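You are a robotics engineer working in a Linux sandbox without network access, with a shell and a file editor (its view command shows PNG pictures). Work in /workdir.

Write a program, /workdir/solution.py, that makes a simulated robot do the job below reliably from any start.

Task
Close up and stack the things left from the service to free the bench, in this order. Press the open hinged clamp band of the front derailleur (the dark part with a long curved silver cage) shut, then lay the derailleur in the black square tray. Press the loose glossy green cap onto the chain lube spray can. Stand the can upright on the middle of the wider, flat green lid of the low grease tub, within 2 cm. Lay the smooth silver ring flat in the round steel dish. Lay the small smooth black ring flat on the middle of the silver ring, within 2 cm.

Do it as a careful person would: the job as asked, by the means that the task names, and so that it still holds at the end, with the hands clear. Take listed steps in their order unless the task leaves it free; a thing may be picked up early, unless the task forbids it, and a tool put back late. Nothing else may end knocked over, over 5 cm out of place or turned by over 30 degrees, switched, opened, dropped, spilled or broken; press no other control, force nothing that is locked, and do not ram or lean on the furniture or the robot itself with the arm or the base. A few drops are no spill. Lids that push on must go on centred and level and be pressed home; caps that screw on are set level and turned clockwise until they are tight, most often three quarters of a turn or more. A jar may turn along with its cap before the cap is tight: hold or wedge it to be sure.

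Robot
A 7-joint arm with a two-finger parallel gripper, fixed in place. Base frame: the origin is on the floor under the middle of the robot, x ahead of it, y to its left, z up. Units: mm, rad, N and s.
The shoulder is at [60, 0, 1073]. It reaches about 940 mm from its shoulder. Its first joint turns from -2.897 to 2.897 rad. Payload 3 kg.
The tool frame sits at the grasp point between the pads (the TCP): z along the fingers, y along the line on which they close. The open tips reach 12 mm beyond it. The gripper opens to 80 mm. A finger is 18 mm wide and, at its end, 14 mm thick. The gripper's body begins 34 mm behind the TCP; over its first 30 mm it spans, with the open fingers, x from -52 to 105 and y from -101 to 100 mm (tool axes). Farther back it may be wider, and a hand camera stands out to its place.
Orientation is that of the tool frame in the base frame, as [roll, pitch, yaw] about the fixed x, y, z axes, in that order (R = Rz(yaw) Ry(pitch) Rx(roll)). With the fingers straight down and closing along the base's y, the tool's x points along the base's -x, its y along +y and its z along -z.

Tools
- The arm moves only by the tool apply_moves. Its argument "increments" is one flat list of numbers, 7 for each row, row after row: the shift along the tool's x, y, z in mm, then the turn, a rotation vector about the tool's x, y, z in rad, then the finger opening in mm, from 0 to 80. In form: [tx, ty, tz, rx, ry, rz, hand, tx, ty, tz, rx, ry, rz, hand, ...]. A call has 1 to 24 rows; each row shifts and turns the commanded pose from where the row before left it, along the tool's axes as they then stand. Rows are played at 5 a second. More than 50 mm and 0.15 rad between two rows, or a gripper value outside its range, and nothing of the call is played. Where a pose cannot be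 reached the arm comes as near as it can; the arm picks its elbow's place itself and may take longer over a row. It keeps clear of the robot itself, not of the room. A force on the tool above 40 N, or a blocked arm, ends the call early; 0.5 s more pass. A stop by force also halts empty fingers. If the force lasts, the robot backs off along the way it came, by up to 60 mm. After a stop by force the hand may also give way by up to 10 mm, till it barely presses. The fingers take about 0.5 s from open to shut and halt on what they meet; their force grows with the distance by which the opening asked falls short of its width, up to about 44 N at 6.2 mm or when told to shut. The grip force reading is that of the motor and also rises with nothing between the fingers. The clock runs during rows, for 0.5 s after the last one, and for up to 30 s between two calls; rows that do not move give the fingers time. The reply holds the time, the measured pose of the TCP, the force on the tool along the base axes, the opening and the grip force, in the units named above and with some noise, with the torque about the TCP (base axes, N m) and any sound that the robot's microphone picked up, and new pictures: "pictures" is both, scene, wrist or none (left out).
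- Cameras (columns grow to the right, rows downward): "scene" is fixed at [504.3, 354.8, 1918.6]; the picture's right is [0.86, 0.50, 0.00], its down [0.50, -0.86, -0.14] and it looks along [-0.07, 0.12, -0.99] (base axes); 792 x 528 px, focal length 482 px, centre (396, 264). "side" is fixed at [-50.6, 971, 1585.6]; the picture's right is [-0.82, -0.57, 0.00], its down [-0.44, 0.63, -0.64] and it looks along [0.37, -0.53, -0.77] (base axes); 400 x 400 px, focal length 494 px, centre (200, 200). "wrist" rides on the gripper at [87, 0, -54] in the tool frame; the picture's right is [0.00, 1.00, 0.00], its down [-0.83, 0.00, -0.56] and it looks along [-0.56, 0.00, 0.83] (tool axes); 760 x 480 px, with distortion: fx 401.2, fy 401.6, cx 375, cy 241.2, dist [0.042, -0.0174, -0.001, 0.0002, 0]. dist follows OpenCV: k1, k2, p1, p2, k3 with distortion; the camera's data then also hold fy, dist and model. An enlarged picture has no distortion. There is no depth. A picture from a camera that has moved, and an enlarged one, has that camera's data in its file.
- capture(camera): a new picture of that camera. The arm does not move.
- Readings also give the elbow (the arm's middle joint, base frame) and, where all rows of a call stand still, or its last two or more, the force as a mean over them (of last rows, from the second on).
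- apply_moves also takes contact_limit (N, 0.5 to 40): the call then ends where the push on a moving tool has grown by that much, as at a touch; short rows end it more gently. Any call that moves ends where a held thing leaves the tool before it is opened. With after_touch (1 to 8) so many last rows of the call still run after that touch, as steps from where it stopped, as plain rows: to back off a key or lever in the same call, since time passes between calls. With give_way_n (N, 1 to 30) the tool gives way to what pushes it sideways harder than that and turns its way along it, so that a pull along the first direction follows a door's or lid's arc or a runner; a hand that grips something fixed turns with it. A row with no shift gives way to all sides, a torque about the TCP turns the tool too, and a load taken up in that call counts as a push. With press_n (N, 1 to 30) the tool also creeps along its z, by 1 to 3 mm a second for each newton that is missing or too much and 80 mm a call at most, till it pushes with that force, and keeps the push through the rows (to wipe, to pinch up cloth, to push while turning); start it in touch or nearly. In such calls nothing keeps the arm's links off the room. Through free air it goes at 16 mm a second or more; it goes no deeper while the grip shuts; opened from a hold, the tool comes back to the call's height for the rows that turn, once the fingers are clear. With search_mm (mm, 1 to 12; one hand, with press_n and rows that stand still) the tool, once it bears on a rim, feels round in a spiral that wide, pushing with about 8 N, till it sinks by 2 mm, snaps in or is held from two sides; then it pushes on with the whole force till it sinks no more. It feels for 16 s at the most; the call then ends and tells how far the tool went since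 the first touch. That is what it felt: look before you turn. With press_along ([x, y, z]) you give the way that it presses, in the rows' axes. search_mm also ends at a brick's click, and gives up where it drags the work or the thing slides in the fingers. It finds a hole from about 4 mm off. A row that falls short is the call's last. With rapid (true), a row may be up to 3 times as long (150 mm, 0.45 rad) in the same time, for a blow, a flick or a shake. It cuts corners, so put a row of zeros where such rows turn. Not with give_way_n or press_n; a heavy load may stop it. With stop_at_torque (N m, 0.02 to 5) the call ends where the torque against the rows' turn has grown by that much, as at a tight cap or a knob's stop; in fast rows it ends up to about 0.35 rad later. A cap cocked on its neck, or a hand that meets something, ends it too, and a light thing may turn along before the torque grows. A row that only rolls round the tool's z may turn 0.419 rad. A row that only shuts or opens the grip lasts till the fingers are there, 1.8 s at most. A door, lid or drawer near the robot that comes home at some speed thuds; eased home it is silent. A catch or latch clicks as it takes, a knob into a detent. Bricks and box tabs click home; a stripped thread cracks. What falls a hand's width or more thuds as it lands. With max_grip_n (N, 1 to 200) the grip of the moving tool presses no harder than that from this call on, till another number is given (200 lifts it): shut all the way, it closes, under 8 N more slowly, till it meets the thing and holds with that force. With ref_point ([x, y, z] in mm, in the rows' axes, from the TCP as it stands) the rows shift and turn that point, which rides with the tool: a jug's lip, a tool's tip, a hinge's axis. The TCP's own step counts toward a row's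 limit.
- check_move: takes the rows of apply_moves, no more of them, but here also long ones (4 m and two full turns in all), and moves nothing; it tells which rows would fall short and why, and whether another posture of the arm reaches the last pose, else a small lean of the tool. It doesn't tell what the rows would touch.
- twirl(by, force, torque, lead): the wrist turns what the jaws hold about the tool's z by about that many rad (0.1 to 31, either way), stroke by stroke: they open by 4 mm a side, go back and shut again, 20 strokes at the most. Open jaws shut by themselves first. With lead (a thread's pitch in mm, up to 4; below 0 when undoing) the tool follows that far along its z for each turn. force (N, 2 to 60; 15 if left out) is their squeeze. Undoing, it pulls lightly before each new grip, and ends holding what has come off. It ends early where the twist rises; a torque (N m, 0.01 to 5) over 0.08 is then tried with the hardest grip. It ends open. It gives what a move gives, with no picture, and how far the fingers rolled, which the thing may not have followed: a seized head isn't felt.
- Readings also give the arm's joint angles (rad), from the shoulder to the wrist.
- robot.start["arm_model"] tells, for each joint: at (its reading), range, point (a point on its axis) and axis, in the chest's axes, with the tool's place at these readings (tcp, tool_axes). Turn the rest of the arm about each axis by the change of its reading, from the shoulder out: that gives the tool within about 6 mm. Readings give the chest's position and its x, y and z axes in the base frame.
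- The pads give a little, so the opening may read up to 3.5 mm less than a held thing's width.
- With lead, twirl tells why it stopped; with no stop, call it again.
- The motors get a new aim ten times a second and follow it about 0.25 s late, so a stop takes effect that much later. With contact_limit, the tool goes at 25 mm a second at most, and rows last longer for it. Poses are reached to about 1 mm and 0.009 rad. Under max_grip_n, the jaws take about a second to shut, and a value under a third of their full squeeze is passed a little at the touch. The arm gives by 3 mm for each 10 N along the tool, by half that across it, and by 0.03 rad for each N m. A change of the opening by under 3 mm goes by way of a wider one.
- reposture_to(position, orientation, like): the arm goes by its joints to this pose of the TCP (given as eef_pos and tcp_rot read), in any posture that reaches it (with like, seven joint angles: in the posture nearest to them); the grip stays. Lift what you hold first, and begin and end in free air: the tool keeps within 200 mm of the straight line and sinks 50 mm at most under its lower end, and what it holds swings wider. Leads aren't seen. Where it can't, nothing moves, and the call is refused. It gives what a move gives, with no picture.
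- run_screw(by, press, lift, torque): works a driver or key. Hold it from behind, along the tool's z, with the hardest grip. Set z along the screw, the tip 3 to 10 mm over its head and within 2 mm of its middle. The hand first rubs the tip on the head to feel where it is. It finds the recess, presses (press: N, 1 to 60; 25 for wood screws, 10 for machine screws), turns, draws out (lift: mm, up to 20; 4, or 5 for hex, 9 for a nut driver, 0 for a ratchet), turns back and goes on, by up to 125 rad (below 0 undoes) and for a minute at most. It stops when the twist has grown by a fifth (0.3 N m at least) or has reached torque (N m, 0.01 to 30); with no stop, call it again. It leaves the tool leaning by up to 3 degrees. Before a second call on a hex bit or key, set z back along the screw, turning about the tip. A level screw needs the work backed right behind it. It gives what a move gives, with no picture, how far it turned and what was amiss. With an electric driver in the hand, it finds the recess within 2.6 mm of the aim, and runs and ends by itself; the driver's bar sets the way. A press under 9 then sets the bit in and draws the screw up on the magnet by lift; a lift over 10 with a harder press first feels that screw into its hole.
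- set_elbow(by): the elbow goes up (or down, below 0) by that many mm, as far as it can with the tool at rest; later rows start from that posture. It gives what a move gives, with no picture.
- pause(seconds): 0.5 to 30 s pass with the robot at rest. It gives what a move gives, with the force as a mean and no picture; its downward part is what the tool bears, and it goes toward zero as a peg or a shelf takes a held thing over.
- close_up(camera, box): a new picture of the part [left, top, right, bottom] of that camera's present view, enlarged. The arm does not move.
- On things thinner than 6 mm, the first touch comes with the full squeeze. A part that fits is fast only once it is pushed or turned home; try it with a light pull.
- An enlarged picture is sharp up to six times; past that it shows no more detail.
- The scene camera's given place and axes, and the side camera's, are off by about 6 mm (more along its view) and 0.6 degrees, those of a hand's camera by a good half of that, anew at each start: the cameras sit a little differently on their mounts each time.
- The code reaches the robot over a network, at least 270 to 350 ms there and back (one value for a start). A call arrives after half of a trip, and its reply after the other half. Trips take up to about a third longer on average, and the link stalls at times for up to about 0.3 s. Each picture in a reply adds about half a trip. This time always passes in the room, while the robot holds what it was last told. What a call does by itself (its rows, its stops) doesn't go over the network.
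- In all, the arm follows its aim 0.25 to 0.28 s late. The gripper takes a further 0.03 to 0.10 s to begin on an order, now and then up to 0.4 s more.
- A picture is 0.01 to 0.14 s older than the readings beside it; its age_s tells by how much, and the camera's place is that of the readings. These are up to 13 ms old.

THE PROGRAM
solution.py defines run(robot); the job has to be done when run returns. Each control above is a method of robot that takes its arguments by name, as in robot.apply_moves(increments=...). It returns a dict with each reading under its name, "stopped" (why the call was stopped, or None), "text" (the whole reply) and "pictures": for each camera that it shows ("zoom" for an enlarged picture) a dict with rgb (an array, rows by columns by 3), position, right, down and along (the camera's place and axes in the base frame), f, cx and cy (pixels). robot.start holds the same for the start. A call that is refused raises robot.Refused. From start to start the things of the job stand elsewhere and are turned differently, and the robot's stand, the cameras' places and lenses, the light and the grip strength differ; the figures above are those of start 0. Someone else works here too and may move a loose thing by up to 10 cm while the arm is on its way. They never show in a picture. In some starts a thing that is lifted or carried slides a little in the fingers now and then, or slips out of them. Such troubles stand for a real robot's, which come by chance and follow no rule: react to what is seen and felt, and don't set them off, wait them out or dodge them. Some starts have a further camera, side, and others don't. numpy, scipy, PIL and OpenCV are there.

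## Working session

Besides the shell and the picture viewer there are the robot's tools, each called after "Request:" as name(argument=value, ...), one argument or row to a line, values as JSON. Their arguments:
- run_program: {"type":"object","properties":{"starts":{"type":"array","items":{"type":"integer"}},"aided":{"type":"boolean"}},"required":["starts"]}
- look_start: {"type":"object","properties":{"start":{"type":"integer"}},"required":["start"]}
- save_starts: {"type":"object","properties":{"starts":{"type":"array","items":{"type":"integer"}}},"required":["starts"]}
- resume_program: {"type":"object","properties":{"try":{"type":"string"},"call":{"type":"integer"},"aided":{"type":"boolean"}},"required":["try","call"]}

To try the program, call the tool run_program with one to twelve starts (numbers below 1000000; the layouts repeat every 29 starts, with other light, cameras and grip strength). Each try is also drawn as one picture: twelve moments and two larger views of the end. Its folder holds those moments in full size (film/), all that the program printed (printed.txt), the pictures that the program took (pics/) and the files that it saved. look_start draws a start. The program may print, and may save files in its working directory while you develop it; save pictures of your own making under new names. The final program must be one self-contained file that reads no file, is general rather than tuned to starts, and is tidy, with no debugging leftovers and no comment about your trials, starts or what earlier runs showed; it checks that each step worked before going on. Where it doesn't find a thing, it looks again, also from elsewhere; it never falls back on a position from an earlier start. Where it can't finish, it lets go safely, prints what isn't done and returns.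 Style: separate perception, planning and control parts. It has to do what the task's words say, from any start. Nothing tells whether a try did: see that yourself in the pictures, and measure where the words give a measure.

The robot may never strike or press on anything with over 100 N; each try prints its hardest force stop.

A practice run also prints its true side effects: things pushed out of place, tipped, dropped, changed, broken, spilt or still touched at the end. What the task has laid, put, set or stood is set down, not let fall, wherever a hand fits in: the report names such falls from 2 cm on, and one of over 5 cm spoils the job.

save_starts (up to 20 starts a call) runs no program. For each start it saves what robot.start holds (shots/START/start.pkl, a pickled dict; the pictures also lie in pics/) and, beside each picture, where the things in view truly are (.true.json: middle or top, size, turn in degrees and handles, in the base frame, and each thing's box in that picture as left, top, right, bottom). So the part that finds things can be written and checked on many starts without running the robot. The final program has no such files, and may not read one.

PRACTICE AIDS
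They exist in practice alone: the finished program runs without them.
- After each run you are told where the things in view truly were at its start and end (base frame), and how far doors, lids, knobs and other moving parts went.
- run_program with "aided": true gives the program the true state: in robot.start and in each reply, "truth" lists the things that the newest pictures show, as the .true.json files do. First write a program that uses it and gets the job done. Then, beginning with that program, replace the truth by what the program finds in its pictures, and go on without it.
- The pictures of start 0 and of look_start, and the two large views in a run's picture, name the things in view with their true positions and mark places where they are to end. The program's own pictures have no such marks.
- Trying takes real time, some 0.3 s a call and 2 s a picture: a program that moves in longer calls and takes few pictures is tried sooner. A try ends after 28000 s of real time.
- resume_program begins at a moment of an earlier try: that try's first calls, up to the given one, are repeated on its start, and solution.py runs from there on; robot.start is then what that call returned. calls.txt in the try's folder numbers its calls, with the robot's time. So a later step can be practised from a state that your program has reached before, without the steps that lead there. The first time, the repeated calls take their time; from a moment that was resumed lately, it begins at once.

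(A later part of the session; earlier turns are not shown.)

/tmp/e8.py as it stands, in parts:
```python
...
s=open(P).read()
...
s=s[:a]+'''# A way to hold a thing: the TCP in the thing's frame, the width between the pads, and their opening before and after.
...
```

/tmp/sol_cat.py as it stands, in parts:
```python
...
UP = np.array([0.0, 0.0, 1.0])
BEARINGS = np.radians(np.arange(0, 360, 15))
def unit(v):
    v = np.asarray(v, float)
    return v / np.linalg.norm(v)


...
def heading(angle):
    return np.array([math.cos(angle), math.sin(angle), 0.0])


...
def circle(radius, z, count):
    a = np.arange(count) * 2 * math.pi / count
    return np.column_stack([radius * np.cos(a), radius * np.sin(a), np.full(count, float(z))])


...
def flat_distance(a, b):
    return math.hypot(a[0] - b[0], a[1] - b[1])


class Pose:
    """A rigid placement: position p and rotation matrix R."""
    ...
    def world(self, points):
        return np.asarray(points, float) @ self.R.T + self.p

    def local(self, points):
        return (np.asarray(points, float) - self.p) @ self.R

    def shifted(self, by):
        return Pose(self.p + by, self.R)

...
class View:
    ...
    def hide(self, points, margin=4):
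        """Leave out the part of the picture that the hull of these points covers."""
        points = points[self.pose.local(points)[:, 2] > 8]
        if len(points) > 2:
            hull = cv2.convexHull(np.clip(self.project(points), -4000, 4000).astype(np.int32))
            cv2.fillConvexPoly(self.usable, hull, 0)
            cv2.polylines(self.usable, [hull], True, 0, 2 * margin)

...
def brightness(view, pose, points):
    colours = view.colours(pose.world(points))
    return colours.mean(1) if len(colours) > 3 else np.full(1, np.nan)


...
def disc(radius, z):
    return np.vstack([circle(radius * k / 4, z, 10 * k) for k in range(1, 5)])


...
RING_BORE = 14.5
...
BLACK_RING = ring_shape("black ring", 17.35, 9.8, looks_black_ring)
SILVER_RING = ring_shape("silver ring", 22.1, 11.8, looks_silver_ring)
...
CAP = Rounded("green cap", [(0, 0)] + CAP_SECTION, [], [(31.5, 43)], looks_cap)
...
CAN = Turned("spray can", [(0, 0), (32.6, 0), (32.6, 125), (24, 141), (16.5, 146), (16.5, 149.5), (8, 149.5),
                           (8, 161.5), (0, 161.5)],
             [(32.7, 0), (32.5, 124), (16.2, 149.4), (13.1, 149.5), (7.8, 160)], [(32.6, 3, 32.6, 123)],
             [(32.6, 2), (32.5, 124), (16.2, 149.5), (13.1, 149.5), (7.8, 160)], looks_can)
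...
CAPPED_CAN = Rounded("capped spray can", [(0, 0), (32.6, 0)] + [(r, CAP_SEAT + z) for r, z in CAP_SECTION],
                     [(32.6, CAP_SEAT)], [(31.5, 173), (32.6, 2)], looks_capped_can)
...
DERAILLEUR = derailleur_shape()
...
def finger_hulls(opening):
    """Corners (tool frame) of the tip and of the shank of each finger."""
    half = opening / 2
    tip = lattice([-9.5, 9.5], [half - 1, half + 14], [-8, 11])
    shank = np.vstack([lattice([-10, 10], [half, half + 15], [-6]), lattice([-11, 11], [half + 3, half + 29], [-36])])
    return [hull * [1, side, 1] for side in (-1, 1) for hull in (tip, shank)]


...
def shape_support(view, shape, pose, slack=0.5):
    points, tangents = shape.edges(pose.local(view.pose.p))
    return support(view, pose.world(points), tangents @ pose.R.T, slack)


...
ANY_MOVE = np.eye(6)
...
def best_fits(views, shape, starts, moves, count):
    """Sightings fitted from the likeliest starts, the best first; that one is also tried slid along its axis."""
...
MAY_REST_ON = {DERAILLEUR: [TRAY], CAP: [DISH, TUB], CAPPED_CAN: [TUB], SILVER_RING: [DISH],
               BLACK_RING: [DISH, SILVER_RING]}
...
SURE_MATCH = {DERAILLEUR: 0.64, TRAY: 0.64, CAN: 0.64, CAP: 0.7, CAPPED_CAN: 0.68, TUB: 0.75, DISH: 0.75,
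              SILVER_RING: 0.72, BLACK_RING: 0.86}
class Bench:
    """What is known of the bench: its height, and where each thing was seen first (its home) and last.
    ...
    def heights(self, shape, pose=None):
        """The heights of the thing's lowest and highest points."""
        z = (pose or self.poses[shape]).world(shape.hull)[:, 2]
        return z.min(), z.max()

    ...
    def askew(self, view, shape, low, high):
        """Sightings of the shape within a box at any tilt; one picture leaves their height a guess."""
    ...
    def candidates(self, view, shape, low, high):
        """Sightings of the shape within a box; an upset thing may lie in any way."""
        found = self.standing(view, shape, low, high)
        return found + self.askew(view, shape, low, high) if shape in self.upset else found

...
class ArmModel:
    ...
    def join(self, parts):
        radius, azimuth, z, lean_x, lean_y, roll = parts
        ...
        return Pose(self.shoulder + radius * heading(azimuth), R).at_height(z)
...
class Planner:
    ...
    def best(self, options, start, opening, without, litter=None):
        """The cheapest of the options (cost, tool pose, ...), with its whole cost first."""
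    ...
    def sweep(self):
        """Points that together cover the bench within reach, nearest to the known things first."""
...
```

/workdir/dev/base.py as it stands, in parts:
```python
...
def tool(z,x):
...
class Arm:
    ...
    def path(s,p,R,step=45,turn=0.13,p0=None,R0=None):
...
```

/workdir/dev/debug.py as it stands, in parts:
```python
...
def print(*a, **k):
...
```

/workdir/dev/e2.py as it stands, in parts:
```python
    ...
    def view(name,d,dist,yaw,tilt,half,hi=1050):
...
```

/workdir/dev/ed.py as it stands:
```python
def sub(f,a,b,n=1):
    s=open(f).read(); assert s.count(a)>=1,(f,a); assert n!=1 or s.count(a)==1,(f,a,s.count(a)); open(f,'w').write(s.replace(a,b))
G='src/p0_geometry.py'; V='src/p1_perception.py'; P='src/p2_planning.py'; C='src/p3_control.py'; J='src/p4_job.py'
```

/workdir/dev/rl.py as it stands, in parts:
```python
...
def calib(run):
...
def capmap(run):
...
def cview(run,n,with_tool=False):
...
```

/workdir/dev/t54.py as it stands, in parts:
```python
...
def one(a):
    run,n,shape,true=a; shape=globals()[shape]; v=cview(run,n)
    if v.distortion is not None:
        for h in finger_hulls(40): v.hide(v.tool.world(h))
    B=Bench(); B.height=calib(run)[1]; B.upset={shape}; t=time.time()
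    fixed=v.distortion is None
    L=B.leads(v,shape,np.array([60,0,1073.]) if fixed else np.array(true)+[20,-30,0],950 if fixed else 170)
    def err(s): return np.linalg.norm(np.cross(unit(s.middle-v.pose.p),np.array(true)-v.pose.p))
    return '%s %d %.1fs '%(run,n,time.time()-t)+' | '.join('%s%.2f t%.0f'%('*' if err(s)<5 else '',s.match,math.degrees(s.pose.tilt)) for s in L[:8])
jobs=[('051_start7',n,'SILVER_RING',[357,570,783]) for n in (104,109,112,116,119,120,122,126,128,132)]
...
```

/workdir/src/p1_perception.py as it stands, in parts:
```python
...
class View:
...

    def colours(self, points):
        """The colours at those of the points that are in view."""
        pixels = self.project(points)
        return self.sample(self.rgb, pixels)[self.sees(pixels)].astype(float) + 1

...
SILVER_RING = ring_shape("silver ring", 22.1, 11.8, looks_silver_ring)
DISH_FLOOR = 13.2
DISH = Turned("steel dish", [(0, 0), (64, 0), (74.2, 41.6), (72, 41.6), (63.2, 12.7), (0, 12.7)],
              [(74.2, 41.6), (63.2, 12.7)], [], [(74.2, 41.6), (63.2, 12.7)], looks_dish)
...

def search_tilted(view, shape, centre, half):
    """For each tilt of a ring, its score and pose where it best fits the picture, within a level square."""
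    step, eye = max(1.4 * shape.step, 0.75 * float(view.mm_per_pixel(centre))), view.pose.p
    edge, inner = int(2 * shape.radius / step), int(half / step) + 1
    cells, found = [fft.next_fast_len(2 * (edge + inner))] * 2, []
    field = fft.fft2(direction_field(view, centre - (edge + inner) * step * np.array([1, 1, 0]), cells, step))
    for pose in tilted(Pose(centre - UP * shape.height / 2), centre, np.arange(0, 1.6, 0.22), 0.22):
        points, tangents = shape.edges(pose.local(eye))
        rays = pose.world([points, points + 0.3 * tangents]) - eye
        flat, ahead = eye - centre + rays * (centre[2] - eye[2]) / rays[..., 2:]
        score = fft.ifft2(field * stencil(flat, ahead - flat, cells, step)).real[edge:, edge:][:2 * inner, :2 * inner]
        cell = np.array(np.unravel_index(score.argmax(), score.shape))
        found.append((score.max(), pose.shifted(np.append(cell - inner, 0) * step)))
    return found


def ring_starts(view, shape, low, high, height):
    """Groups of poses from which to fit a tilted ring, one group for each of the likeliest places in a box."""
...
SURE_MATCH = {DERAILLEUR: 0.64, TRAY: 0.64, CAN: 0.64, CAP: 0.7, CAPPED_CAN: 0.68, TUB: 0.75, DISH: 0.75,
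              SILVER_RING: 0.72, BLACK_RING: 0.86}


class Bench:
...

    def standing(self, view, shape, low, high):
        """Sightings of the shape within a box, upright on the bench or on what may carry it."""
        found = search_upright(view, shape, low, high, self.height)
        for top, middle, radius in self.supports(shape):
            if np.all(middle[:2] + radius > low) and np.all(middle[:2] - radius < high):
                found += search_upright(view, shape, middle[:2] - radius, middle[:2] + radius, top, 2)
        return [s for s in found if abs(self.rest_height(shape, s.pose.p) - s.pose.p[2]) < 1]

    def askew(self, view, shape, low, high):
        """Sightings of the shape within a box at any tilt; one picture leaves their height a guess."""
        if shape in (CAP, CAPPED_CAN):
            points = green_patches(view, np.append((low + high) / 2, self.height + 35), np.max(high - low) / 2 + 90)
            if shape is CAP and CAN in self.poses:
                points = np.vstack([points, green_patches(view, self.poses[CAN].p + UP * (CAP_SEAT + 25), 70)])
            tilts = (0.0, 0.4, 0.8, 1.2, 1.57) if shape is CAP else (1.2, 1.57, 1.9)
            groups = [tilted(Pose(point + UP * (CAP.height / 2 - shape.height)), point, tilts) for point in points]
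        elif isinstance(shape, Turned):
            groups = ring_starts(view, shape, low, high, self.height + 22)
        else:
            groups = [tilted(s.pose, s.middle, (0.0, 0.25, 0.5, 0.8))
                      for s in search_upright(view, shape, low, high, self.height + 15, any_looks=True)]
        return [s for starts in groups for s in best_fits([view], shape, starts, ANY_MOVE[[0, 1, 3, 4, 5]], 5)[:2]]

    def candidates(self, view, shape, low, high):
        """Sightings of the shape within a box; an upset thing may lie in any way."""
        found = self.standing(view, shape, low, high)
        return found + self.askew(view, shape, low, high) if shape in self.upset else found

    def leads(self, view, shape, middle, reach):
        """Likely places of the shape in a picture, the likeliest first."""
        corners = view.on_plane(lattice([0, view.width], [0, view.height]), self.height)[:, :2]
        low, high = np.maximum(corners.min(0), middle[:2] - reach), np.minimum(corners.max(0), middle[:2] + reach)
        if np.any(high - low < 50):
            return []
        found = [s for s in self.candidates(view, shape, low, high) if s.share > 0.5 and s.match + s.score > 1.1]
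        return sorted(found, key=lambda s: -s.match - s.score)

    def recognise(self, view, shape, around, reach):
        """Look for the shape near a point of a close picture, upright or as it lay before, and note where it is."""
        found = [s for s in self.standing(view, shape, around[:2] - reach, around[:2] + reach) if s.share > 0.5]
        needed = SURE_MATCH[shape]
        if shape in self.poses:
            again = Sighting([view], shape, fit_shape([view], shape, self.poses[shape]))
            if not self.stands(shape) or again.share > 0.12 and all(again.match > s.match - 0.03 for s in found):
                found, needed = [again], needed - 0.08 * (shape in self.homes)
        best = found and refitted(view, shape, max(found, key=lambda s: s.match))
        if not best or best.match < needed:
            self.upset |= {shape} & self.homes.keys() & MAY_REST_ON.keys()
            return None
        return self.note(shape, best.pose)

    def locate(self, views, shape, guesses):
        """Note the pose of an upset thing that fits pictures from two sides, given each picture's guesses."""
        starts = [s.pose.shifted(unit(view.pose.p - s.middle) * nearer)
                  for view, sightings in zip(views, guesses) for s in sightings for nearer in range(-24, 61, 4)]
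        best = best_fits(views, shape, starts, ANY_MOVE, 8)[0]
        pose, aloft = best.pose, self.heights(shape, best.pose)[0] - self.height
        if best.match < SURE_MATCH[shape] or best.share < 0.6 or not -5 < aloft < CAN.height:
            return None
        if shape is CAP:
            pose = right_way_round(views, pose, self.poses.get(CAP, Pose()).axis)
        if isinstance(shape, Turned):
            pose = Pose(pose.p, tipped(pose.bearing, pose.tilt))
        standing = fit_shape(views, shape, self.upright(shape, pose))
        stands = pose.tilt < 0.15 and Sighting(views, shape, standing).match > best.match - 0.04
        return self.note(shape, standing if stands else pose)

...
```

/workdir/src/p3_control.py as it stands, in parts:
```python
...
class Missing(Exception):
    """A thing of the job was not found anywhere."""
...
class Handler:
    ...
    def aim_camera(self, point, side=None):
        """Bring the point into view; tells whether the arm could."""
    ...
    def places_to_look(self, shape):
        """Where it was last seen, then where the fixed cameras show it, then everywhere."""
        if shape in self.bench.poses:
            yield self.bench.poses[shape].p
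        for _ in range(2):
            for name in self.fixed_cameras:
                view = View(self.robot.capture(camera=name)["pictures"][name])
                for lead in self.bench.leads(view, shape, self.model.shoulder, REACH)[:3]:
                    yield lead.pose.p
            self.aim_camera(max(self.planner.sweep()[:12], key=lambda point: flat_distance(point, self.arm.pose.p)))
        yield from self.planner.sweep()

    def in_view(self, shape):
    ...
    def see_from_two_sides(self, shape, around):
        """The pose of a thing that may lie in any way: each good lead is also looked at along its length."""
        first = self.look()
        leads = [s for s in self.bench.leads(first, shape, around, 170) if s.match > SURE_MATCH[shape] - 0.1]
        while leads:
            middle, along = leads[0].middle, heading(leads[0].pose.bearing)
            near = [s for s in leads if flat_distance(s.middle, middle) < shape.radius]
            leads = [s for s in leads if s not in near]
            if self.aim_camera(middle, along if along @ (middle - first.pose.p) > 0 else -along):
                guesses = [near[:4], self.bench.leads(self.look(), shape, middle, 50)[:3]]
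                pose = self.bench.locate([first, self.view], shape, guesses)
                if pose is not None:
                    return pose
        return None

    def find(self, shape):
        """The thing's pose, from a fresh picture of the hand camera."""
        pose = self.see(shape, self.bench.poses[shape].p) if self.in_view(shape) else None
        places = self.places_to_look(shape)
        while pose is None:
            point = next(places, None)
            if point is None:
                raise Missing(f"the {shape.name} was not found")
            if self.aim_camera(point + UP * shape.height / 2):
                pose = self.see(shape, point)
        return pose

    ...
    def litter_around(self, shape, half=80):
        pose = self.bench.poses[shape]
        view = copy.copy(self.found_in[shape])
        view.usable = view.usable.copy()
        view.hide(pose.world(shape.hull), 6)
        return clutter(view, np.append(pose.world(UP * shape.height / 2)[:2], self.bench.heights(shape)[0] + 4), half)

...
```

View /workdir/view/m1.png

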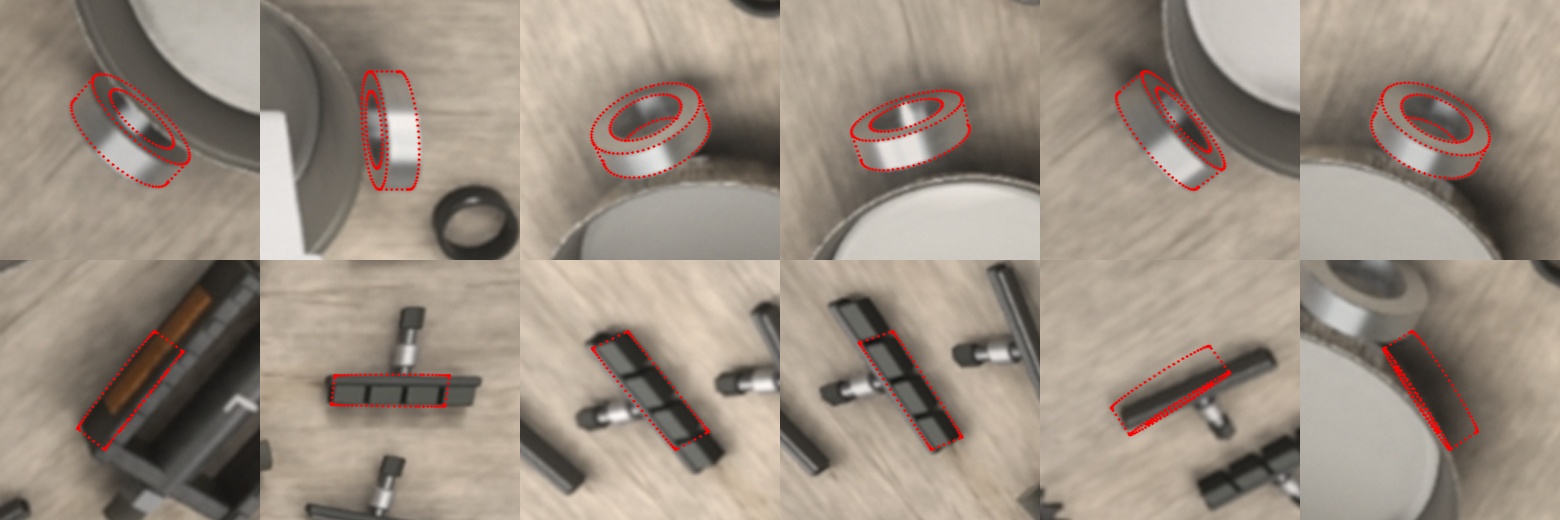

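```bash
cd /workdir && cat > /tmp/e6.py <<'EOF'
import sys; sys.path.insert(0,'dev')
from ed import *
sub(V,'''def search_tilted(view, shape, centre, half):
    """For each tilt of a ring, its score and pose where it best fits the picture, within a level square."""''','''def shows_ring(view, shape, pose):
    """Whether a ring's bore would show, without which any bar passes for it, and its shade is right."""
    body = circle((RING_BORE + shape.radius) / 2, shape.height / 2, 30)
    shade = np.median(brightness(view, pose, body)) / np.percentile(brightness(view, Pose(pose.p), disc(90, 0)), 70)
    return abs(unit(pose.local(view.pose.p))[2]) > 0.3 and (shade > 0.45 if shape is SILVER_RING else shade < 0.6)


def search_tilted(view, shape, centre, half):
    """For each tilt of a ring, its score and pose where it best fits the picture, within a level square."""''')
sub(V,'''    return found


def ring_starts''','''    return [hit for hit in found if shows_ring(view, shape, hit[1])]


def ring_starts''')
sub(V,'''        return [s for starts in groups for s in best_fits([view], shape, starts, ANY_MOVE[[0, 1, 3, 4, 5]], 5)[:2]]
''','''        found = [s for starts in groups for s in best_fits([view], shape, starts, ANY_MOVE[[0, 1, 3, 4, 5]], 5)[:2]]
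        return [s for s in found if shape not in RINGS or shows_ring(view, shape, s.pose)]
''')
sub(V,'''        elif isinstance(shape, Turned):
            groups = ring_starts''','''        elif shape in RINGS:
            groups = ring_starts''')
sub(V,'''DISH_FLOOR = 13.2
''','''RINGS = (SILVER_RING, BLACK_RING)
DISH_FLOOR = 13.2
''')
EOF
python /tmp/e6.py; cd dev; sed -i "s/for h in finger_hulls(40)/for h in finger_hulls(0)/" t54.py; sed -i "s/'%s%.2f t%.0f'%('\*' if err(s)<5 else '',s.match,math.degrees(s.pose.tilt))/'%s%.2f t%.0f s%.2f'%('*' if err(s)<6 else '',s.match,math.degrees(s.pose.tilt),np.median(brightness(v,s.pose,circle((RING_BORE+shape.radius)\/2,shape.height\/2,30)))\/np.percentile(brightness(v,Pose(s.pose.p),disc(90,0)),70))/" t54.py; OMP_NUM_THREADS=1 python t54.py
```

```text
051_start7 104 14.9s 0.68 t52 s0.70 | 0.68 t52 s0.71
051_start7 109 16.2s 0.65 t5 s0.59 | 0.64 t3 s0.55 | 0.60 t30 s0.55 | 0.58 t72 s0.56 | 0.50 t70 s0.51 | 0.50 t70 s0.51
051_start7 112 15.8s 0.76 t28 s0.73 | 0.75 t27 s0.72 | *0.75 t90 s0.72 | *0.74 t90 s0.71 | 0.53 t41 s0.52 | 0.53 t40 s0.52
051_start7 116 16.0s 0.75 t22 s0.70 | 0.74 t22 s0.70 | *0.72 t88 s0.70 | *0.63 t85 s0.69 | 0.50 t34 s0.58 | 0.50 t34 s0.58
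051_start7 119 15.4s 0.79 t31 s0.69 | 0.75 t46 s0.68 | 0.52 t24 s0.92 | 0.52 t25 s0.91
051_start7 120 20.8s 0.89 t11 s0.77 | 0.89 t12 s0.77 | 0.87 t32 s0.49 | 0.87 t7 s0.89 | 0.87 t5 s0.83 | 0.82 t33 s0.49 | 0.82 t0 s0.80 | 0.80 t0 s0.78
051_start7 122 14.8s 0.71 t56 s0.63 | 0.71 t56 s0.63
051_start7 126 14.1s 0.73 t35 s0.80 | 0.73 t33 s0.79 | 0.50 t41 s0.46
051_start7 128 15.0s *0.76 t90 s0.71 | *0.76 t90 s0.71 | 0.72 t36 s0.81 | 0.72 t36 s0.80 | 0.52 t45 s0.46
051_start7 132 17.0s 0.75 t42 s0.69 | 0.75 t42 s0.70 | 0.51 t27 s0.92 | 0.51 t24 s0.61 | 0.51 t26 s0.92
051_start1 134 13.4s *0.76 t0 s0.65 | *0.89 t10 s0.36 | *0.89 t10 s0.36 | 0.70 t49 s0.42 | 0.69 t85 s0.44 | 0.68 t84 s0.47 | 0.68 t50 s0.50 | 0.56 t63 s0.42
051_start1 137 12.7s *0.89 t30 s0.44 | *0.88 t28 s0.43 | *0.77 t0 s0.49 | 0.69 t72 s0.57 | 0.69 t71 s0.57
051_start9 166 10.7s *0.75 t0 s0.38 | *0.89 t14 s0.31 | *0.89 t16 s0.32 | 0.61 t24 s0.30 | 0.61 t42 s0.45 | 0.61 t25 s0.29 | 0.61 t42 s0.42
051_start9 170 9.7s *0.84 t0 s0.29 | *0.93 t21 s0.29 | *0.92 t20 s0.29 | 0.63 t0 s0.94
051_start13 109 8.8s *0.94 t28 s0.25 | *0.93 t28 s0.25 | *0.73 t0 s0.26 | 0.67 t28 s0.55 | 0.67 t97 s0.41 | 0.67 t28 s0.55 | 0.65 t98 s0.41 | 0.61 t0 s0.69
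051_start13 113 13.4s 0.78 t85 s0.58 | 0.77 t85 s0.58 | 0.70 t34 s0.46 | 0.70 t34 s0.48 | 0.68 t0 s0.65 | 0.64 t75 s0.36 | 0.63 t75 s0.37 | 0.62 t35 s0.30
051_start16 106 12.2s *0.88 t8 s0.35 | *0.88 t8 s0.35 | *0.76 t0 s0.36
051_start16 110 9.7s *0.94 t27 s0.21 | *0.94 t27 s0.21 | *0.74 t0 s0.23 | 0.69 t64 s0.31 | 0.69 t64 s0.32 | 0.67 t71 s0.33 | 0.66 t71 s0.33
```

```bash
cd /workdir/dev; grep -h "truth headset spacer\|TRUTH-MOVED headset spacer" ../runs/051_start{1,9,13,16}/log.txt | cut -c1-120; cat > t56.py <<'EOF'
from rl import *
from multiprocessing import Pool
def getv(run,n):
    v=cview(run,n)
    for h in finger_hulls(0): v.hide(v.tool.world(h))
    return v
def one(a):
    run,n,m,shape,true=a; shape=globals()[shape]; v,w=getv(run,n),getv(run,m)
    B=Bench(); B.height=calib(run)[1]; B.upset={shape}; out=[]
    leads=[s for s in B.leads(v,shape,np.array(true)+[20,-30,0],170) if s.match>0.6]
    while leads:
        middle=leads[0].middle; near=[s for s in leads if flat_distance(s.middle,middle)<shape.radius]; leads=[s for s in leads if s not in near]
        g=[near[:4],B.leads(w,shape,middle,50)[:3]]
        starts=[s.pose.shifted(unit(view.pose.p-s.middle)*nearer) for view,ss in zip([v,w],g) for s in ss for nearer in range(-24,61,4)]
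        b=best_fits([v,w],shape,starts,ANY_MOVE,8)[0]
        out.append('%s%.2f[%.2f %.2f] sh%.2f t%.0f z%.0f %s'%('*' if np.linalg.norm(b.middle-true)<5 else '',b.match,shape_support(v,shape,b.pose)[0],shape_support(w,shape,b.pose)[0],b.share,math.degrees(b.pose.tilt),B.heights(shape,b.pose)[0]-760,[int(shows_ring(x,shape,b.pose)) for x in (v,w)]))
    return '%s %d %d '%(run,n,m)+' | '.join(out)
jobs=[('051_start7',n,m,'SILVER_RING',[357,570,782]) for n,m in ((112,104),(112,109),(116,119),(128,104),(128,132),(119,126),(116,128),(104,112))]
for run,true in (('051_start1',[596,-319,786]),('051_start9',[355,574,785]),('051_start13',[377,637,787]),('051_start16',[302,533,786])):
    ns=list(capmap(run))[-2:]; jobs+=[(run,*ns,'BLACK_RING',true),(run,*ns[::-1],'BLACK_RING',true)]
with Pool(2) as p:
    for r in p.map(one,jobs): print(r)
EOF
OMP_NUM_THREADS=1 python t56.py
```

```text
051_start7 112 104 0.69[0.64 0.75] sh0.97 t24 z-16 [1, 1] | *0.73[0.74 0.71] sh1.00 t90 z1 [1, 1]
051_start7 112 109 0.66[0.81 0.52] sh1.00 t25 z-14 [1, 0] | *0.69[0.75 0.63] sh1.00 t89 z0 [1, 0]
051_start7 116 119 0.81[0.85 0.78] sh0.96 t11 z-13 [1, 1] | *0.73[0.72 0.74] sh1.00 t89 z1 [1, 0]
051_start7 128 104 *0.74[0.77 0.72] sh1.00 t91 z0 [1, 1] | 0.66[0.67 0.65] sh1.00 t17 z-11 [1, 1]
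051_start7 128 132 *0.74[0.77 0.72] sh1.00 t90 z0 [1, 0] | 0.75[0.77 0.73] sh0.97 t21 z-15 [1, 0]
051_start7 119 126 0.72[0.72 0.72] sh0.97 t20 z-14 [0, 1]
051_start7 116 128 0.80[0.84 0.76] sh0.93 t13 z-4 [1, 1] | *0.74[0.73 0.76] sh1.00 t89 z-0 [1, 1]
051_start7 104 112 0.67[0.56 0.78] sh1.00 t24 z-12 [1, 1]
051_start1 134 137 *0.89[0.90 0.88] sh1.00 t24 z14 [1, 1] | 0.54[0.70 0.37] sh0.47 t84 z7 [1, 0]
051_start1 137 134 *0.89[0.91 0.87] sh1.00 t21 z14 [1, 1] | *0.88[0.89 0.88] sh1.00 t23 z14 [1, 1]
051_start9 166 170 *0.90[0.87 0.93] sh1.00 t20 z16 [1, 1] | 0.56[0.61 0.51] sh0.53 t24 z12 [1, 0] | 0.44[0.62 0.26] sh0.71 t39 z-6 [1, 0]
051_start9 170 166 *0.90[0.93 0.88] sh1.00 t20 z16 [1, 1] | *0.90[0.93 0.88] sh1.00 t20 z16 [1, 1]
051_start13 109 113 *0.89[0.94 0.84] sh1.00 t29 z14 [1, 1] | 0.71[0.74 0.69] sh1.00 t25 z-8 [1, 1] | 0.33[0.66 0.00] sh0.50 t99 z2 [1, 0] | 0.77[0.86 0.69] sh0.97 t33 z37 [1, 0]
051_start13 113 109 *0.89[0.84 0.94] sh1.00 t28 z14 [1, 1] | *0.89[0.85 0.94] sh1.00 t29 z14 [1, 1] | 0.71[0.70 0.72] sh1.00 t23 z-11 [1, 1] | 0.63[0.63 0.62] sh1.00 t35 z4 [1, 1]
051_start16 106 110 *0.90[0.87 0.94] sh1.00 t26 z15 [1, 1]
051_start16 110 106 *0.91[0.94 0.87] sh1.00 t26 z15 [1, 1] | 0.34[0.68 0.00] sh0.50 t63 z23 [1, 0] | 0.41[0.68 0.14] sh0.61 t66 z45 [1, 0]
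```

```bash
cd /workdir && cat > /tmp/e7.py <<'EOF'
import sys; sys.path.insert(0,'dev')
from ed import *
sub(V,'''    def colours(self, points):''','''    def without(self, points, margin):
        view = copy.copy(self)
        view.usable = self.usable.copy()
        view.hide(points, margin)
        return view

    def colours(self, points):''')
sub(V,'''              SILVER_RING: 0.72, BLACK_RING: 0.86}
''','''              SILVER_RING: 0.72, BLACK_RING: 0.86}
SURE_FROM_TWO_SIDES = {DERAILLEUR: 0.6, CAP: 0.74, CAPPED_CAN: 0.7, SILVER_RING: 0.67, BLACK_RING: 0.82}
''')
sub(V,'''self.homes.keys() & MAY_REST_ON.keys()''','''self.homes.keys() & SURE_FROM_TWO_SIDES.keys()''')
sub(V,'''if best.match < SURE_MATCH[shape] or best.share < 0.6 or not -5 < aloft < CAN.height:''','''if best.match < SURE_FROM_TWO_SIDES[shape] or best.share < 0.6 or not -4 < aloft < CAN.height:''')
sub(V,'''    def standing(self, view, shape, low, high):''','''    def screened(self, view, shape):
        """The picture in which to look for the shape: the black ring may cover the silver one or pass for it."""
        if shape is SILVER_RING and BLACK_RING in self.poses and BLACK_RING not in self.upset:
            return view.without(self.poses[BLACK_RING].world(BLACK_RING.hull), 1)
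        return view

    def standing(self, view, shape, low, high):''')
sub(V,'''        found = [s for s in self.candidates(view, shape, low, high) if s.share > 0.5 and s.match + s.score > 1.1]
        return sorted(found, key=lambda s: -s.match - s.score)
''','''        view = self.screened(view, shape)
        found = self.standing(view, shape, low, high)
        found += self.askew(view, shape, low, high) if shape in self.upset else []
        return sorted((s for s in found if s.share > 0.5 and s.match + s.score > 1.1), key=lambda s: -s.match - s.score)
''')
sub(V,'''    def candidates(self, view, shape, low, high):
        """Sightings of the shape within a box; an upset thing may lie in any way."""
        found = self.standing(view, shape, low, high)
        return found + self.askew(view, shape, low, high) if shape in self.upset else found

''','')
sub(V,'''        found = [s for s in self.standing(view, shape, around[:2] - reach, around[:2] + reach) if s.share > 0.5]
        needed = SURE_MATCH[shape]
''','''        view, needed = self.screened(view, shape), SURE_MATCH[shape]
        found = [s for s in self.standing(view, shape, around[:2] - reach, around[:2] + reach) if s.share > 0.5]
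''')
sub(V,'''        starts = [s.pose.shifted(unit(view.pose.p - s.middle) * nearer)''','''        views = [self.screened(view, shape) for view in views]
        starts = [s.pose.shifted(unit(view.pose.p - s.middle) * nearer)''')
sub(C,'''        view = copy.copy(self.found_in[shape])
        view.usable = view.usable.copy()
        view.hide(pose.world(shape.hull), 6)
''','''        view = self.found_in[shape].without(pose.world(shape.hull), 6)
''')
sub(C,'''if s.match > SURE_MATCH[shape] - 0.1]''','''if s.match > SURE_FROM_TWO_SIDES[shape] - 0.06]''')
sub(C,'''        """Where it was last seen, then where the fixed cameras show it, then everywhere."""
        if shape in self.bench.poses:
            yield self.bench.poses[shape].p
''','''        """Points, and sides to see them from: where it was last, where the fixed cameras show it, and everywhere."""
        if shape in self.bench.poses:
            sides = [heading(bearing) for bearing in BEARINGS[::6] if shape in self.bench.upset]
            yield from itertools.product([self.bench.poses[shape].p], [None] + sides)
''')
sub(C,'''                    yield lead.pose.p
''','''                    yield lead.pose.p, None
''')
sub(C,'''        yield from self.planner.sweep()
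''','''        yield from itertools.product(self.planner.sweep(), [None])
''')
sub(C,'''        places = self.places_to_look(shape)
        while pose is None:
            point = next(places, None)
            if point is None:
                raise Missing(f"the {shape.name} was not found")
            if self.aim_camera(point + UP * shape.height / 2):
''','''        places = self.places_to_look(shape)
        while pose is None:
            point, side = next(places, (None, None))
            if point is None:
                raise Missing(f"the {shape.name} was not found")
            if self.aim_camera(point + UP * shape.height / 2, side):
''')
sub(C,'''        leads = [s for s in self.bench.leads(first, shape, around, 170) if s.match > SURE_FROM_TWO_SIDES[shape] - 0.06]''',
'''        needed = SURE_FROM_TWO_SIDES[shape] - 0.06
        leads = [s for s in self.bench.leads(first, shape, around, 170) if s.match > needed]''')
EOF
python /tmp/e7.py; dev/mk.sh dev/x_slip.py; sed -n '/def places_to_look/,/def in_view/p' src/p3_control.py
```

```text
2082 solution.py
    def places_to_look(self, shape):
        """Points, and sides to see them from: where it was last, where the fixed cameras show it, and everywhere."""
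        if shape in self.bench.poses:
            sides = [heading(bearing) for bearing in BEARINGS[::6] if shape in self.bench.upset]
            yield from itertools.product([self.bench.poses[shape].p], [None] + sides)
        for _ in range(2):
            for name in self.fixed_cameras:
                view = View(self.robot.capture(camera=name)["pictures"][name])
                for lead in self.bench.leads(view, shape, self.model.shoulder, REACH)[:3]:
                    yield lead.pose.p, None
            self.aim_camera(max(self.planner.sweep()[:12], key=lambda point: flat_distance(point, self.arm.pose.p)))
        yield from itertools.product(self.planner.sweep(), [None])

    def in_view(self, shape):
```

Request:
run_program(
  starts=[1,7,9,13,16,20],
  aided=true,
)

```text
start 1: the program ran to its end; ended at 2799 s after 573 calls; force stops 0; side effects: none; picture: runs/052_start1/film.png
truly, at the start (base frame, mm): derailleur clamp band middle [412.0, -450.0, 798.0], turned to 100.0 degrees (shut 0.0, open 100.0); front derailleur middle [417.0, -494.0, 778.0], turned -137.0 degrees; gear tray top [310.0, -693.0, 763.0], turned 40.0 degrees; chain lube can middle [940.0, -6.0, 841.0], turned 137.0 degrees; grease tub lid middle [781.0, -202.0, 802.0], turned -135.0 degrees; headset cup middle [506.0, -420.0, 766.0], turned 17.0 degrees; parts dish top [598.0, -288.0, 774.0], turned 174.0 degrees; headset spacer middle [556.0, -466.0, 765.0], turned 21.0 degrees
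truly, at the end (base frame, mm): derailleur clamp band middle [412.0, -450.0, 798.0], turned to 100.0 degrees (shut 0.0, open 100.0); front derailleur middle [417.0, -494.0, 778.0], turned -137.0 degrees; gear tray top [310.0, -693.0, 763.0], turned 40.0 degrees; chain lube can middle [940.0, -6.0, 841.0], turned 137.0 degrees; grease tub lid middle [781.0, -202.0, 802.0], turned -135.0 degrees; headset cup middle [598.0, -288.0, 780.0], turned -106.0 degrees; parts dish top [598.0, -288.0, 774.0], turned 174.0 degrees; headset spacer middle [597.0, -289.0, 791.0], turned -24.0 degrees; steel parts dish middle [598.0, -288.0, 781.0], turned 174.0 degrees; lid middle [672.0, -120.0, 783.0], turned -135.0 degrees; grease tub middle [781.0, -202.0, 782.0], turned -135.0 degrees; left pedal middle [750.0, -424.0, 772.0], turned -123.0 degrees; left pedal spindle middle [719.0, -471.0, 772.0], turned to -0.0 degrees (shut 0.0, open 360.0); worn brake pad middle [660.0, -508.0, 765.0], turned -145.0 degrees; new brake pad middle [701.0, -551.0, 765.0], turned -136.0 degrees; derailleur cage middle [382.0, -506.0, 802.0], slid to -0.0 (shut 0.0, open 12.0)
truly, parts that move: derailleur clamp band turns from 0 (shut) to 100 (open) degrees: 100 at the start, 100 to 100 on the way, 100 at the end; left pedal spindle turns from 0 (shut) to 360 (open) degrees: -0 at the start, -0 to -0 on the way, -0 at the end; derailleur cage slides from 0 (shut) to 12 (open) mm: -0 at the start, -0 to -0 on the way, -0 at the end; right pedal spindle turns from 0 (shut) to 360 (open) degrees: -0 at the start, -0 to -0 on the way, -0 at the end; derailleur cable arm turns from 0 (shut) to 25 (open) degrees: -0 at the start, -0 to -0 on the way, -0 at the end; bell lever turns from 0 (shut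) to 20 (open) degrees: -0 at the start, -0 to -0 on the way, -0 at the end; lamp key slides from 0 (shut) to 2 (open) mm: -0 at the start, -0 to -0 on the way, -0 at the end; kickstand foot slides from 0 (shut) to 40 (open) mm: 0 at the start, 0 to 0 on the way, 0 at the end
lay the silver ring in the dish: deliberate slip at height 103
lay the silver ring in the dish: the silver ring was not where it had just been seen
lay the silver ring in the dish: the silver ring was not where it had just been seen
lay the silver ring in the dish: the silver ring was not where it had just been seen
lay the silver ring in the dish: the silver ring was not where it had just been seen
lay the silver ring in the dish: deliberate slip at height 102
lay the silver ring in the dish: deliberate slip at height 103
lay the black ring on the silver ring: deliberate slip at height 94
lay the black ring on the silver ring: deliberate slip at height 95
lay the black ring on the silver ring: deliberate slip at height 97
lay the black ring on the silver ring: deliberate slip at height 96
All steps are done.

start 7: the program ran to its end; ended at 1245 s after 268 calls; force stops 0; side effects: none; picture: runs/052_start7/film.png
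truly, at the start (base frame, mm): derailleur clamp band middle [580.0, 504.0, 798.0], turned to 100.0 degrees (shut 0.0, open 100.0); front derailleur middle [539.0, 487.0, 778.0], turned 151.0 degrees; gear tray top [703.0, 403.0, 763.0], turned 148.0 degrees; chain lube can middle [102.0, 868.0, 841.0], turned -33.0 degrees; grease tub lid middle [202.0, 781.0, 802.0], turned -45.0 degrees; headset cup middle [424.0, 402.0, 766.0], turned -135.0 degrees; parts dish top [293.0, 633.0, 774.0], turned -45.0 degrees; headset spacer middle [346.0, 496.0, 765.0], turned 90.0 degrees; derailleur cable arm middle [471.0, 431.0, 798.0], turned to -0.0 degrees (shut 0.0, open 25.0)
truly, at the end (base frame, mm): derailleur clamp band middle [581.0, 505.0, 798.0], turned to 100.0 degrees (shut 0.0, open 100.0); front derailleur middle [540.0, 489.0, 778.0], turned 150.0 degrees; gear tray top [703.0, 403.0, 763.0], turned 148.0 degrees; chain lube can middle [102.0, 868.0, 841.0], turned -33.0 degrees; grease tub lid middle [202.0, 781.0, 802.0], turned -45.0 degrees; headset cup middle [349.0, 563.0, 783.0], turned -147.0 degrees; parts dish top [293.0, 633.0, 774.0], turned -45.0 degrees; headset spacer middle [346.0, 496.0, 765.0], turned 90.0 degrees
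truly, parts that move: derailleur clamp band turns from 0 (shut) to 100 (open) degrees: 100 at the start, 100 to 100 on the way, 100 at the end; derailleur cable arm turns from 0 (shut) to 25 (open) degrees: -0 at the start, -0 to -0 on the way, -0 at the end; derailleur cage slides from 0 (shut) to 12 (open) mm: -0 at the start, -0 to -0 on the way, -0 at the end; left pedal spindle turns from 0 (shut) to 360 (open) degrees: -0 at the start, -0 to -0 on the way, -0 at the end; right pedal spindle turns from 0 (shut) to 360 (open) degrees: -0 at the start, -0 to -0 on the way, -0 at the end; bell lever turns from 0 (shut) to 20 (open) degrees: -0 at the start, -0 to -0 on the way, -0 at the end; kickstand foot slides from 0 (shut) to 40 (open) mm: 0 at the start, 0 to 0 on the way, 0 at the end; kickstand lock collar turns from 0 (shut) to 180 (open) degrees: -0 at the start, -0 to -0 on the way, -0 at the end
lay the silver ring in the dish: stopped in row 5: the held thing left the tool; the commanded pose is now the measured one
lay the silver ring in the dish: deliberate slip at height 103
lay the silver ring in the dish: deliberate slip at height 102
Stopping: the silver ring was not found
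Not done: lay the silver ring in the dish; lay the black ring on the silver ring

start 9: the program ran to its end; ended at 588 s after 206 calls; force stops 0; side effects: none; picture: runs/052_start9/film.png
truly, at the start (base frame, mm): derailleur clamp band middle [604.0, 461.0, 798.0], turned to 100.0 degrees (shut 0.0, open 100.0); front derailleur middle [566.0, 438.0, 778.0], turned 158.0 degrees; gear tray top [785.0, 344.0, 763.0], turned -158.0 degrees; chain lube can middle [152.0, 886.0, 841.0], turned 96.0 degrees; grease tub lid middle [237.0, 746.0, 802.0], turned -45.0 degrees; headset cup middle [465.0, 552.0, 766.0], turned -71.0 degrees; parts dish top [350.0, 612.0, 774.0], turned 134.0 degrees; headset spacer middle [343.0, 423.0, 765.0], turned 172.0 degrees; derailleur cable arm middle [506.0, 374.0, 798.0], turned to -0.0 degrees (shut 0.0, open 25.0)
truly, at the end (base frame, mm): derailleur clamp band middle [604.0, 461.0, 798.0], turned to 100.0 degrees (shut 0.0, open 100.0); front derailleur middle [566.0, 438.0, 778.0], turned 158.0 degrees; gear tray top [785.0, 344.0, 763.0], turned -158.0 degrees; chain lube can middle [152.0, 886.0, 841.0], turned 96.0 degrees; grease tub lid middle [237.0, 746.0, 802.0], turned -45.0 degrees; headset cup middle [350.0, 612.0, 780.0], turned -75.0 degrees; parts dish top [350.0, 611.0, 774.0], turned 133.0 degrees; headset spacer middle [350.0, 613.0, 791.0], turned 177.0 degrees; steel parts dish middle [350.0, 611.0, 781.0], turned 133.0 degrees; left pedal middle [459.0, 714.0, 772.0], turned -33.0 degrees; grease tub middle [237.0, 746.0, 782.0], turned -45.0 degrees; left pedal spindle middle [506.0, 684.0, 772.0], turned to -0.0 degrees (shut 0.0, open 360.0); lid middle [155.0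, 636.0, 783.0], turned -45.0 degrees; worn brake pad middle [543.0, 625.0, 765.0], turned -55.0 degrees; derailleur cage middle [540.0, 464.0, 802.0], slid to -0.0 (shut 0.0, open 12.0); new brake pad middle [586.0, 665.0, 765.0], turned -46.0 degrees
truly, parts that move: derailleur clamp band turns from 0 (shut) to 100 (open) degrees: 100 at the start, 100 to 100 on the way, 100 at the end; derailleur cable arm turns from 0 (shut) to 25 (open) degrees: -0 at the start, -0 to -0 on the way, -0 at the end; derailleur cage slides from 0 (shut) to 12 (open) mm: -0 at the start, -0 to -0 on the way, -0 at the end; left pedal spindle turns from 0 (shut) to 360 (open) degrees: -0 at the start, -0 to -0 on the way, -0 at the end; bell lever turns from 0 (shut) to 20 (open) degrees: -0 at the start, -0 to -0 on the way, -0 at the end; kickstand foot slides from 0 (shut) to 40 (open) mm: 0 at the start, 0 to 0 on the way, 0 at the end
lay the silver ring in the dish: the fingers did not close on the silver ring
lay the silver ring in the dish: deliberate slip at height 103
lay the black ring on the silver ring: deliberate slip at height 95
lay the black ring on the silver ring: deliberate slip at height 95
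lay the black ring on the silver ring: deliberate slip at height 97
lay the black ring on the silver ring: deliberate slip at height 97
All steps are done.

start 13: the program ran to its end; ended at 744 s after 243 calls; force stops 0; side effects: none; picture: runs/052_start13/film.png
truly, at the start (base frame, mm): derailleur clamp band middle [514.0, 440.0, 798.0], turned to 100.0 degrees (shut 0.0, open 100.0); front derailleur middle [558.0, 445.0, 778.0], turned -45.0 degrees; gear tray top [753.0, 405.0, 763.0], turned -43.0 degrees; chain lube can middle [92.0, 771.0, 841.0], turned 29.0 degrees; grease tub lid middle [237.0, 817.0, 802.0], turned -45.0 degrees; headset cup middle [523.0, 559.0, 766.0], turned 39.0 degrees; parts dish top [362.0, 657.0, 774.0], turned -19.0 degrees; headset spacer middle [474.0, 477.0, 765.0], turned 13.0 degrees; lid middle [155.0, 707.0, 783.0], turned -45.0 degrees
truly, at the end (base frame, mm): derailleur clamp band middle [514.0, 440.0, 798.0], turned to 99.9 degrees (shut 0.0, open 100.0); front derailleur middle [558.0, 445.0, 778.0], turned -45.0 degrees; gear tray top [753.0, 405.0, 763.0], turned -43.0 degrees; chain lube can middle [92.0, 771.0, 841.0], turned 29.0 degrees; grease tub lid middle [237.0, 817.0, 802.0], turned -45.0 degrees; headset cup middle [362.0, 657.0, 780.0], turned 73.0 degrees; parts dish top [362.0, 657.0, 774.0], turned -19.0 degrees; headset spacer middle [360.0, 657.0, 791.0], turned 46.0 degrees; steel parts dish middle [362.0, 657.0, 781.0], turned -19.0 degrees; left pedal middle [459.0, 785.0, 772.0], turned -33.0 degrees; left pedal spindle middle [506.0, 755.0, 772.0], turned to -0.0 degrees (shut 0.0, open 360.0); worn brake pad middle [543.0, 695.0, 765.0], turned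 -55.0 degrees; lid middle [155.0, 707.0, 783.0], turned -45.0 degrees; grease tub middle [237.0, 817.0, 782.0], turned -45.0 degrees; new brake pad middle [586.0, 736.0, 765.0], turned -46.0 degrees; right pedal spindle middle [564.0, 825.0, 772.0], turned to -0.0 degrees (shut 0.0, open 360.0)
truly, parts that move: derailleur clamp band turns from 0 (shut) to 100 (open) degrees: 100 at the start, 99.5 to 100 on the way, 99.9 at the end; derailleur cage slides from 0 (shut) to 12 (open) mm: -0 at the start, -0 to -0 on the way, -0 at the end; derailleur cable arm turns from 0 (shut) to 25 (open) degrees: -0 at the start, -0 to -0 on the way, -0 at the end; left pedal spindle turns from 0 (shut) to 360 (open) degrees: -0 at the start, -0 to -0 on the way, -0 at the end; bell lever turns from 0 (shut) to 20 (open) degrees: -0 at the start, -0 to -0 on the way, -0 at the end; kickstand foot slides from 0 (shut) to 40 (open) mm: 0 at the start, 0 to 0 on the way, 0 at the end; right pedal spindle turns from 0 (shut) to 360 (open) degrees: -0 at the start, -0 to -0 on the way, -0 at the end
lay the silver ring in the dish: deliberate slip at height 104
lay the silver ring in the dish: deliberate slip at height 105
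lay the black ring on the silver ring: deliberate slip at height 96
lay the black ring on the silver ring: deliberate slip at height 93
lay the black ring on the silver ring: deliberate slip at height 95
lay the black ring on the silver ring: deliberate slip at height 94
All steps are done.

start 16: the program ran to its end; ended at 358 s after 129 calls; force stops 0; side effects: none; picture: runs/052_start16/film.png
truly, at the start (base frame, mm): derailleur clamp band middle [504.0, 368.0, 798.0], turned to 100.0 degrees (shut 0.0, open 100.0); front derailleur middle [544.0, 350.0, 778.0], turned -77.0 degrees; gear tray top [764.0, 284.0, 763.0], turned -145.0 degrees; chain lube can middle [86.0, 793.0, 841.0], turned -174.0 degrees; grease tub lid middle [202.0, 711.0, 802.0], turned -45.0 degrees; headset cup middle [483.0, 460.0, 766.0], turned 128.0 degrees; parts dish top [275.0, 544.0, 774.0], turned 105.0 degrees; headset spacer middle [420.0, 489.0, 765.0], turned -31.0 degrees; derailleur cage middle [538.0, 314.0, 802.0], slid to -0.0 (shut 0.0, open 12.0); derailleur cable arm middle [631.0, 338.0, 798.0], turned to -0.0 degrees (shut 0.0, open 25.0)
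truly, at the end (base frame, mm): derailleur clamp band middle [504.0, 368.0, 798.0], turned to 100.0 degrees (shut 0.0, open 100.0); front derailleur middle [544.0, 350.0, 778.0], turned -77.0 degrees; gear tray top [764.0, 284.0, 763.0], turned -145.0 degrees; chain lube can middle [86.0, 793.0, 841.0], turned -174.0 degrees; grease tub lid middle [202.0, 711.0, 802.0], turned -45.0 degrees; headset cup middle [276.0, 545.0, 780.0], turned 3.0 degrees; parts dish top [275.0, 544.0, 774.0], turned 105.0 degrees; headset spacer middle [275.0, 545.0, 791.0], turned -5.0 degrees; steel parts dish middle [275.0, 544.0, 781.0], turned 105.0 degrees; lid middle [120.0, 601.0, 783.0], turned -45.0 degrees; grease tub middle [202.0, 711.0, 782.0], turned -45.0 degrees; left pedal middle [424.0, 679.0, 772.0], turned -33.0 degrees; left pedal spindle middle [471.0, 648.0, 772.0], turned to -0.0 degrees (shut 0.0, open 360.0); worn brake pad middle [508.0, 589.0, 765.0], turned -55.0 degrees; tyre lever middle [308.0, 820.0, 764.0], turned 39.0 degrees; new brake pad middle [551.0, 630.0, 765.0], turned -46.0 degrees
truly, parts that move: derailleur clamp band turns from 0 (shut) to 100 (open) degrees: 100 at the start, 100 to 100 on the way, 100 at the end; derailleur cage slides from 0 (shut) to 12 (open) mm: -0 at the start, -0 to -0 on the way, -0 at the end; derailleur cable arm turns from 0 (shut) to 25 (open) degrees: -0 at the start, -0 to -0 on the way, -0 at the end; left pedal spindle turns from 0 (shut) to 360 (open) degrees: -0 at the start, -0 to -0 on the way, -0 at the end; right pedal spindle turns from 0 (shut) to 360 (open) degrees: -0 at the start, -0 to -0 on the way, -0 at the end; bell lever turns from 0 (shut) to 20 (open) degrees: -0 at the start, -0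 to -0 on the way, -0 at the end; kickstand foot slides from 0 (shut) to 40 (open) mm: 0 at the start, 0 to 0 on the way, 0 at the end; kickstand lock collar turns from 0 (shut) to 180 (open) degrees: -0 at the start, -0 to -0 on the way, -0 at the end
lay the silver ring in the dish: deliberate slip at height 102
lay the black ring on the silver ring: deliberate slip at height 94
All steps are done.

start 20: the program ran to its end; ended at 405 s after 138 calls; force stops 0; side effects: none; picture: runs/052_start20/film.png
truly, at the start (base frame, mm): derailleur clamp band middle [549.0, 399.0, 798.0], turned to 100.0 degrees (shut 0.0, open 100.0); front derailleur middle [581.0, 430.0, 778.0], turned -8.0 degrees; gear tray top [739.0, 325.0, 763.0], turned -41.0 degrees; chain lube can middle [49.0, 690.0, 841.0], turned 146.0 degrees; grease tub lid middle [237.0, 746.0, 802.0], turned -45.0 degrees; headset cup middle [481.0, 542.0, 766.0], turned 149.0 degrees; parts dish top [357.0, 599.0, 774.0], turned 34.0 degrees; headset spacer middle [407.0, 374.0, 765.0], turned 54.0 degrees; lid middle [155.0, 636.0, 783.0], turned -45.0 degrees; steel parts dish middle [357.0, 599.0, 781.0], turned 34.0 degrees; grease tub middle [237.0, 746.0, 782.0], turned -45.0 degrees
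truly, at the end (base frame, mm): derailleur clamp band middle [549.0, 399.0, 798.0], turned to 100.0 degrees (shut 0.0, open 100.0); front derailleur middle [581.0, 430.0, 778.0], turned -8.0 degrees; gear tray top [739.0, 325.0, 763.0], turned -41.0 degrees; chain lube can middle [49.0, 690.0, 841.0], turned 146.0 degrees; grease tub lid middle [237.0, 746.0, 802.0], turned -45.0 degrees; headset cup middle [396.0, 563.0, 794.0], turned -84.0 degrees; parts dish top [357.0, 599.0, 774.0], turned 34.0 degrees; headset spacer middle [407.0, 374.0, 765.0], turned 54.0 degrees; steel parts dish middle [357.0, 599.0, 781.0], turned 34.0 degrees; lid middle [155.0, 636.0, 783.0], turned -45.0 degrees; grease tub middle [237.0, 746.0, 782.0], turned -45.0 degrees; left pedal middle [459.0, 714.0, 772.0], turned -33.0 degrees; left pedal spindle middle [506.0, 684.0, 772.0], turned to -0.0 degrees (shut 0.0, open 360.0); worn brake pad middle [543.0, 625.0, 765.0], turned -55.0 degrees; new brake pad middle [586.0, 665.0, 765.0], turned -46.0 degrees; tyre lever middle [343.0, 856.0, 764.0], turned 39.0 degrees
truly, parts that move: derailleur clamp band turns from 0 (shut) to 100 (open) degrees: 100 at the start, 100 to 100 on the way, 100 at the end; derailleur cage slides from 0 (shut) to 12 (open) mm: -0 at the start, -0 to -0 on the way, -0 at the end; derailleur cable arm turns from 0 (shut) to 25 (open) degrees: -0 at the start, -0 to -0 on the way, -0 at the end; left pedal spindle turns from 0 (shut) to 360 (open) degrees: -0 at the start, -0 to -0 on the way, -0 at the end; bell lever turns from 0 (shut) to 20 (open) degrees: -0 at the start, -0 to -0 on the way, -0 at the end; right pedal spindle turns from 0 (shut) to 360 (open) degrees: -0 at the start, -0 to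 -0 on the way, -0 at the end
lay the silver ring in the dish: deliberate slip at height 104
lay the silver ring in the dish: deliberate slip at height 104
lay the silver ring in the dish: deliberate slip at height 102
lay the silver ring in the dish: the arm cannot both take and place the silver ring
lay the silver ring in the dish: the arm cannot both take and place the silver ring
lay the silver ring in the dish: the arm cannot both take and place the silver ring
lay the silver ring in the dish: the arm cannot both take and place the silver ring
lay the silver ring in the dish: the arm cannot both take and place the silver ring
lay the silver ring in the dish: the arm cannot both take and place the silver ring
lay the silver ring in the dish: the arm cannot both take and place the silver ring
lay the silver ring in the dish: the arm cannot both take and place the silver ring
lay the silver ring in the dish: the arm cannot both take and place the silver ring
Not done: lay the silver ring in the dish; lay the black ring on the silver ring
```

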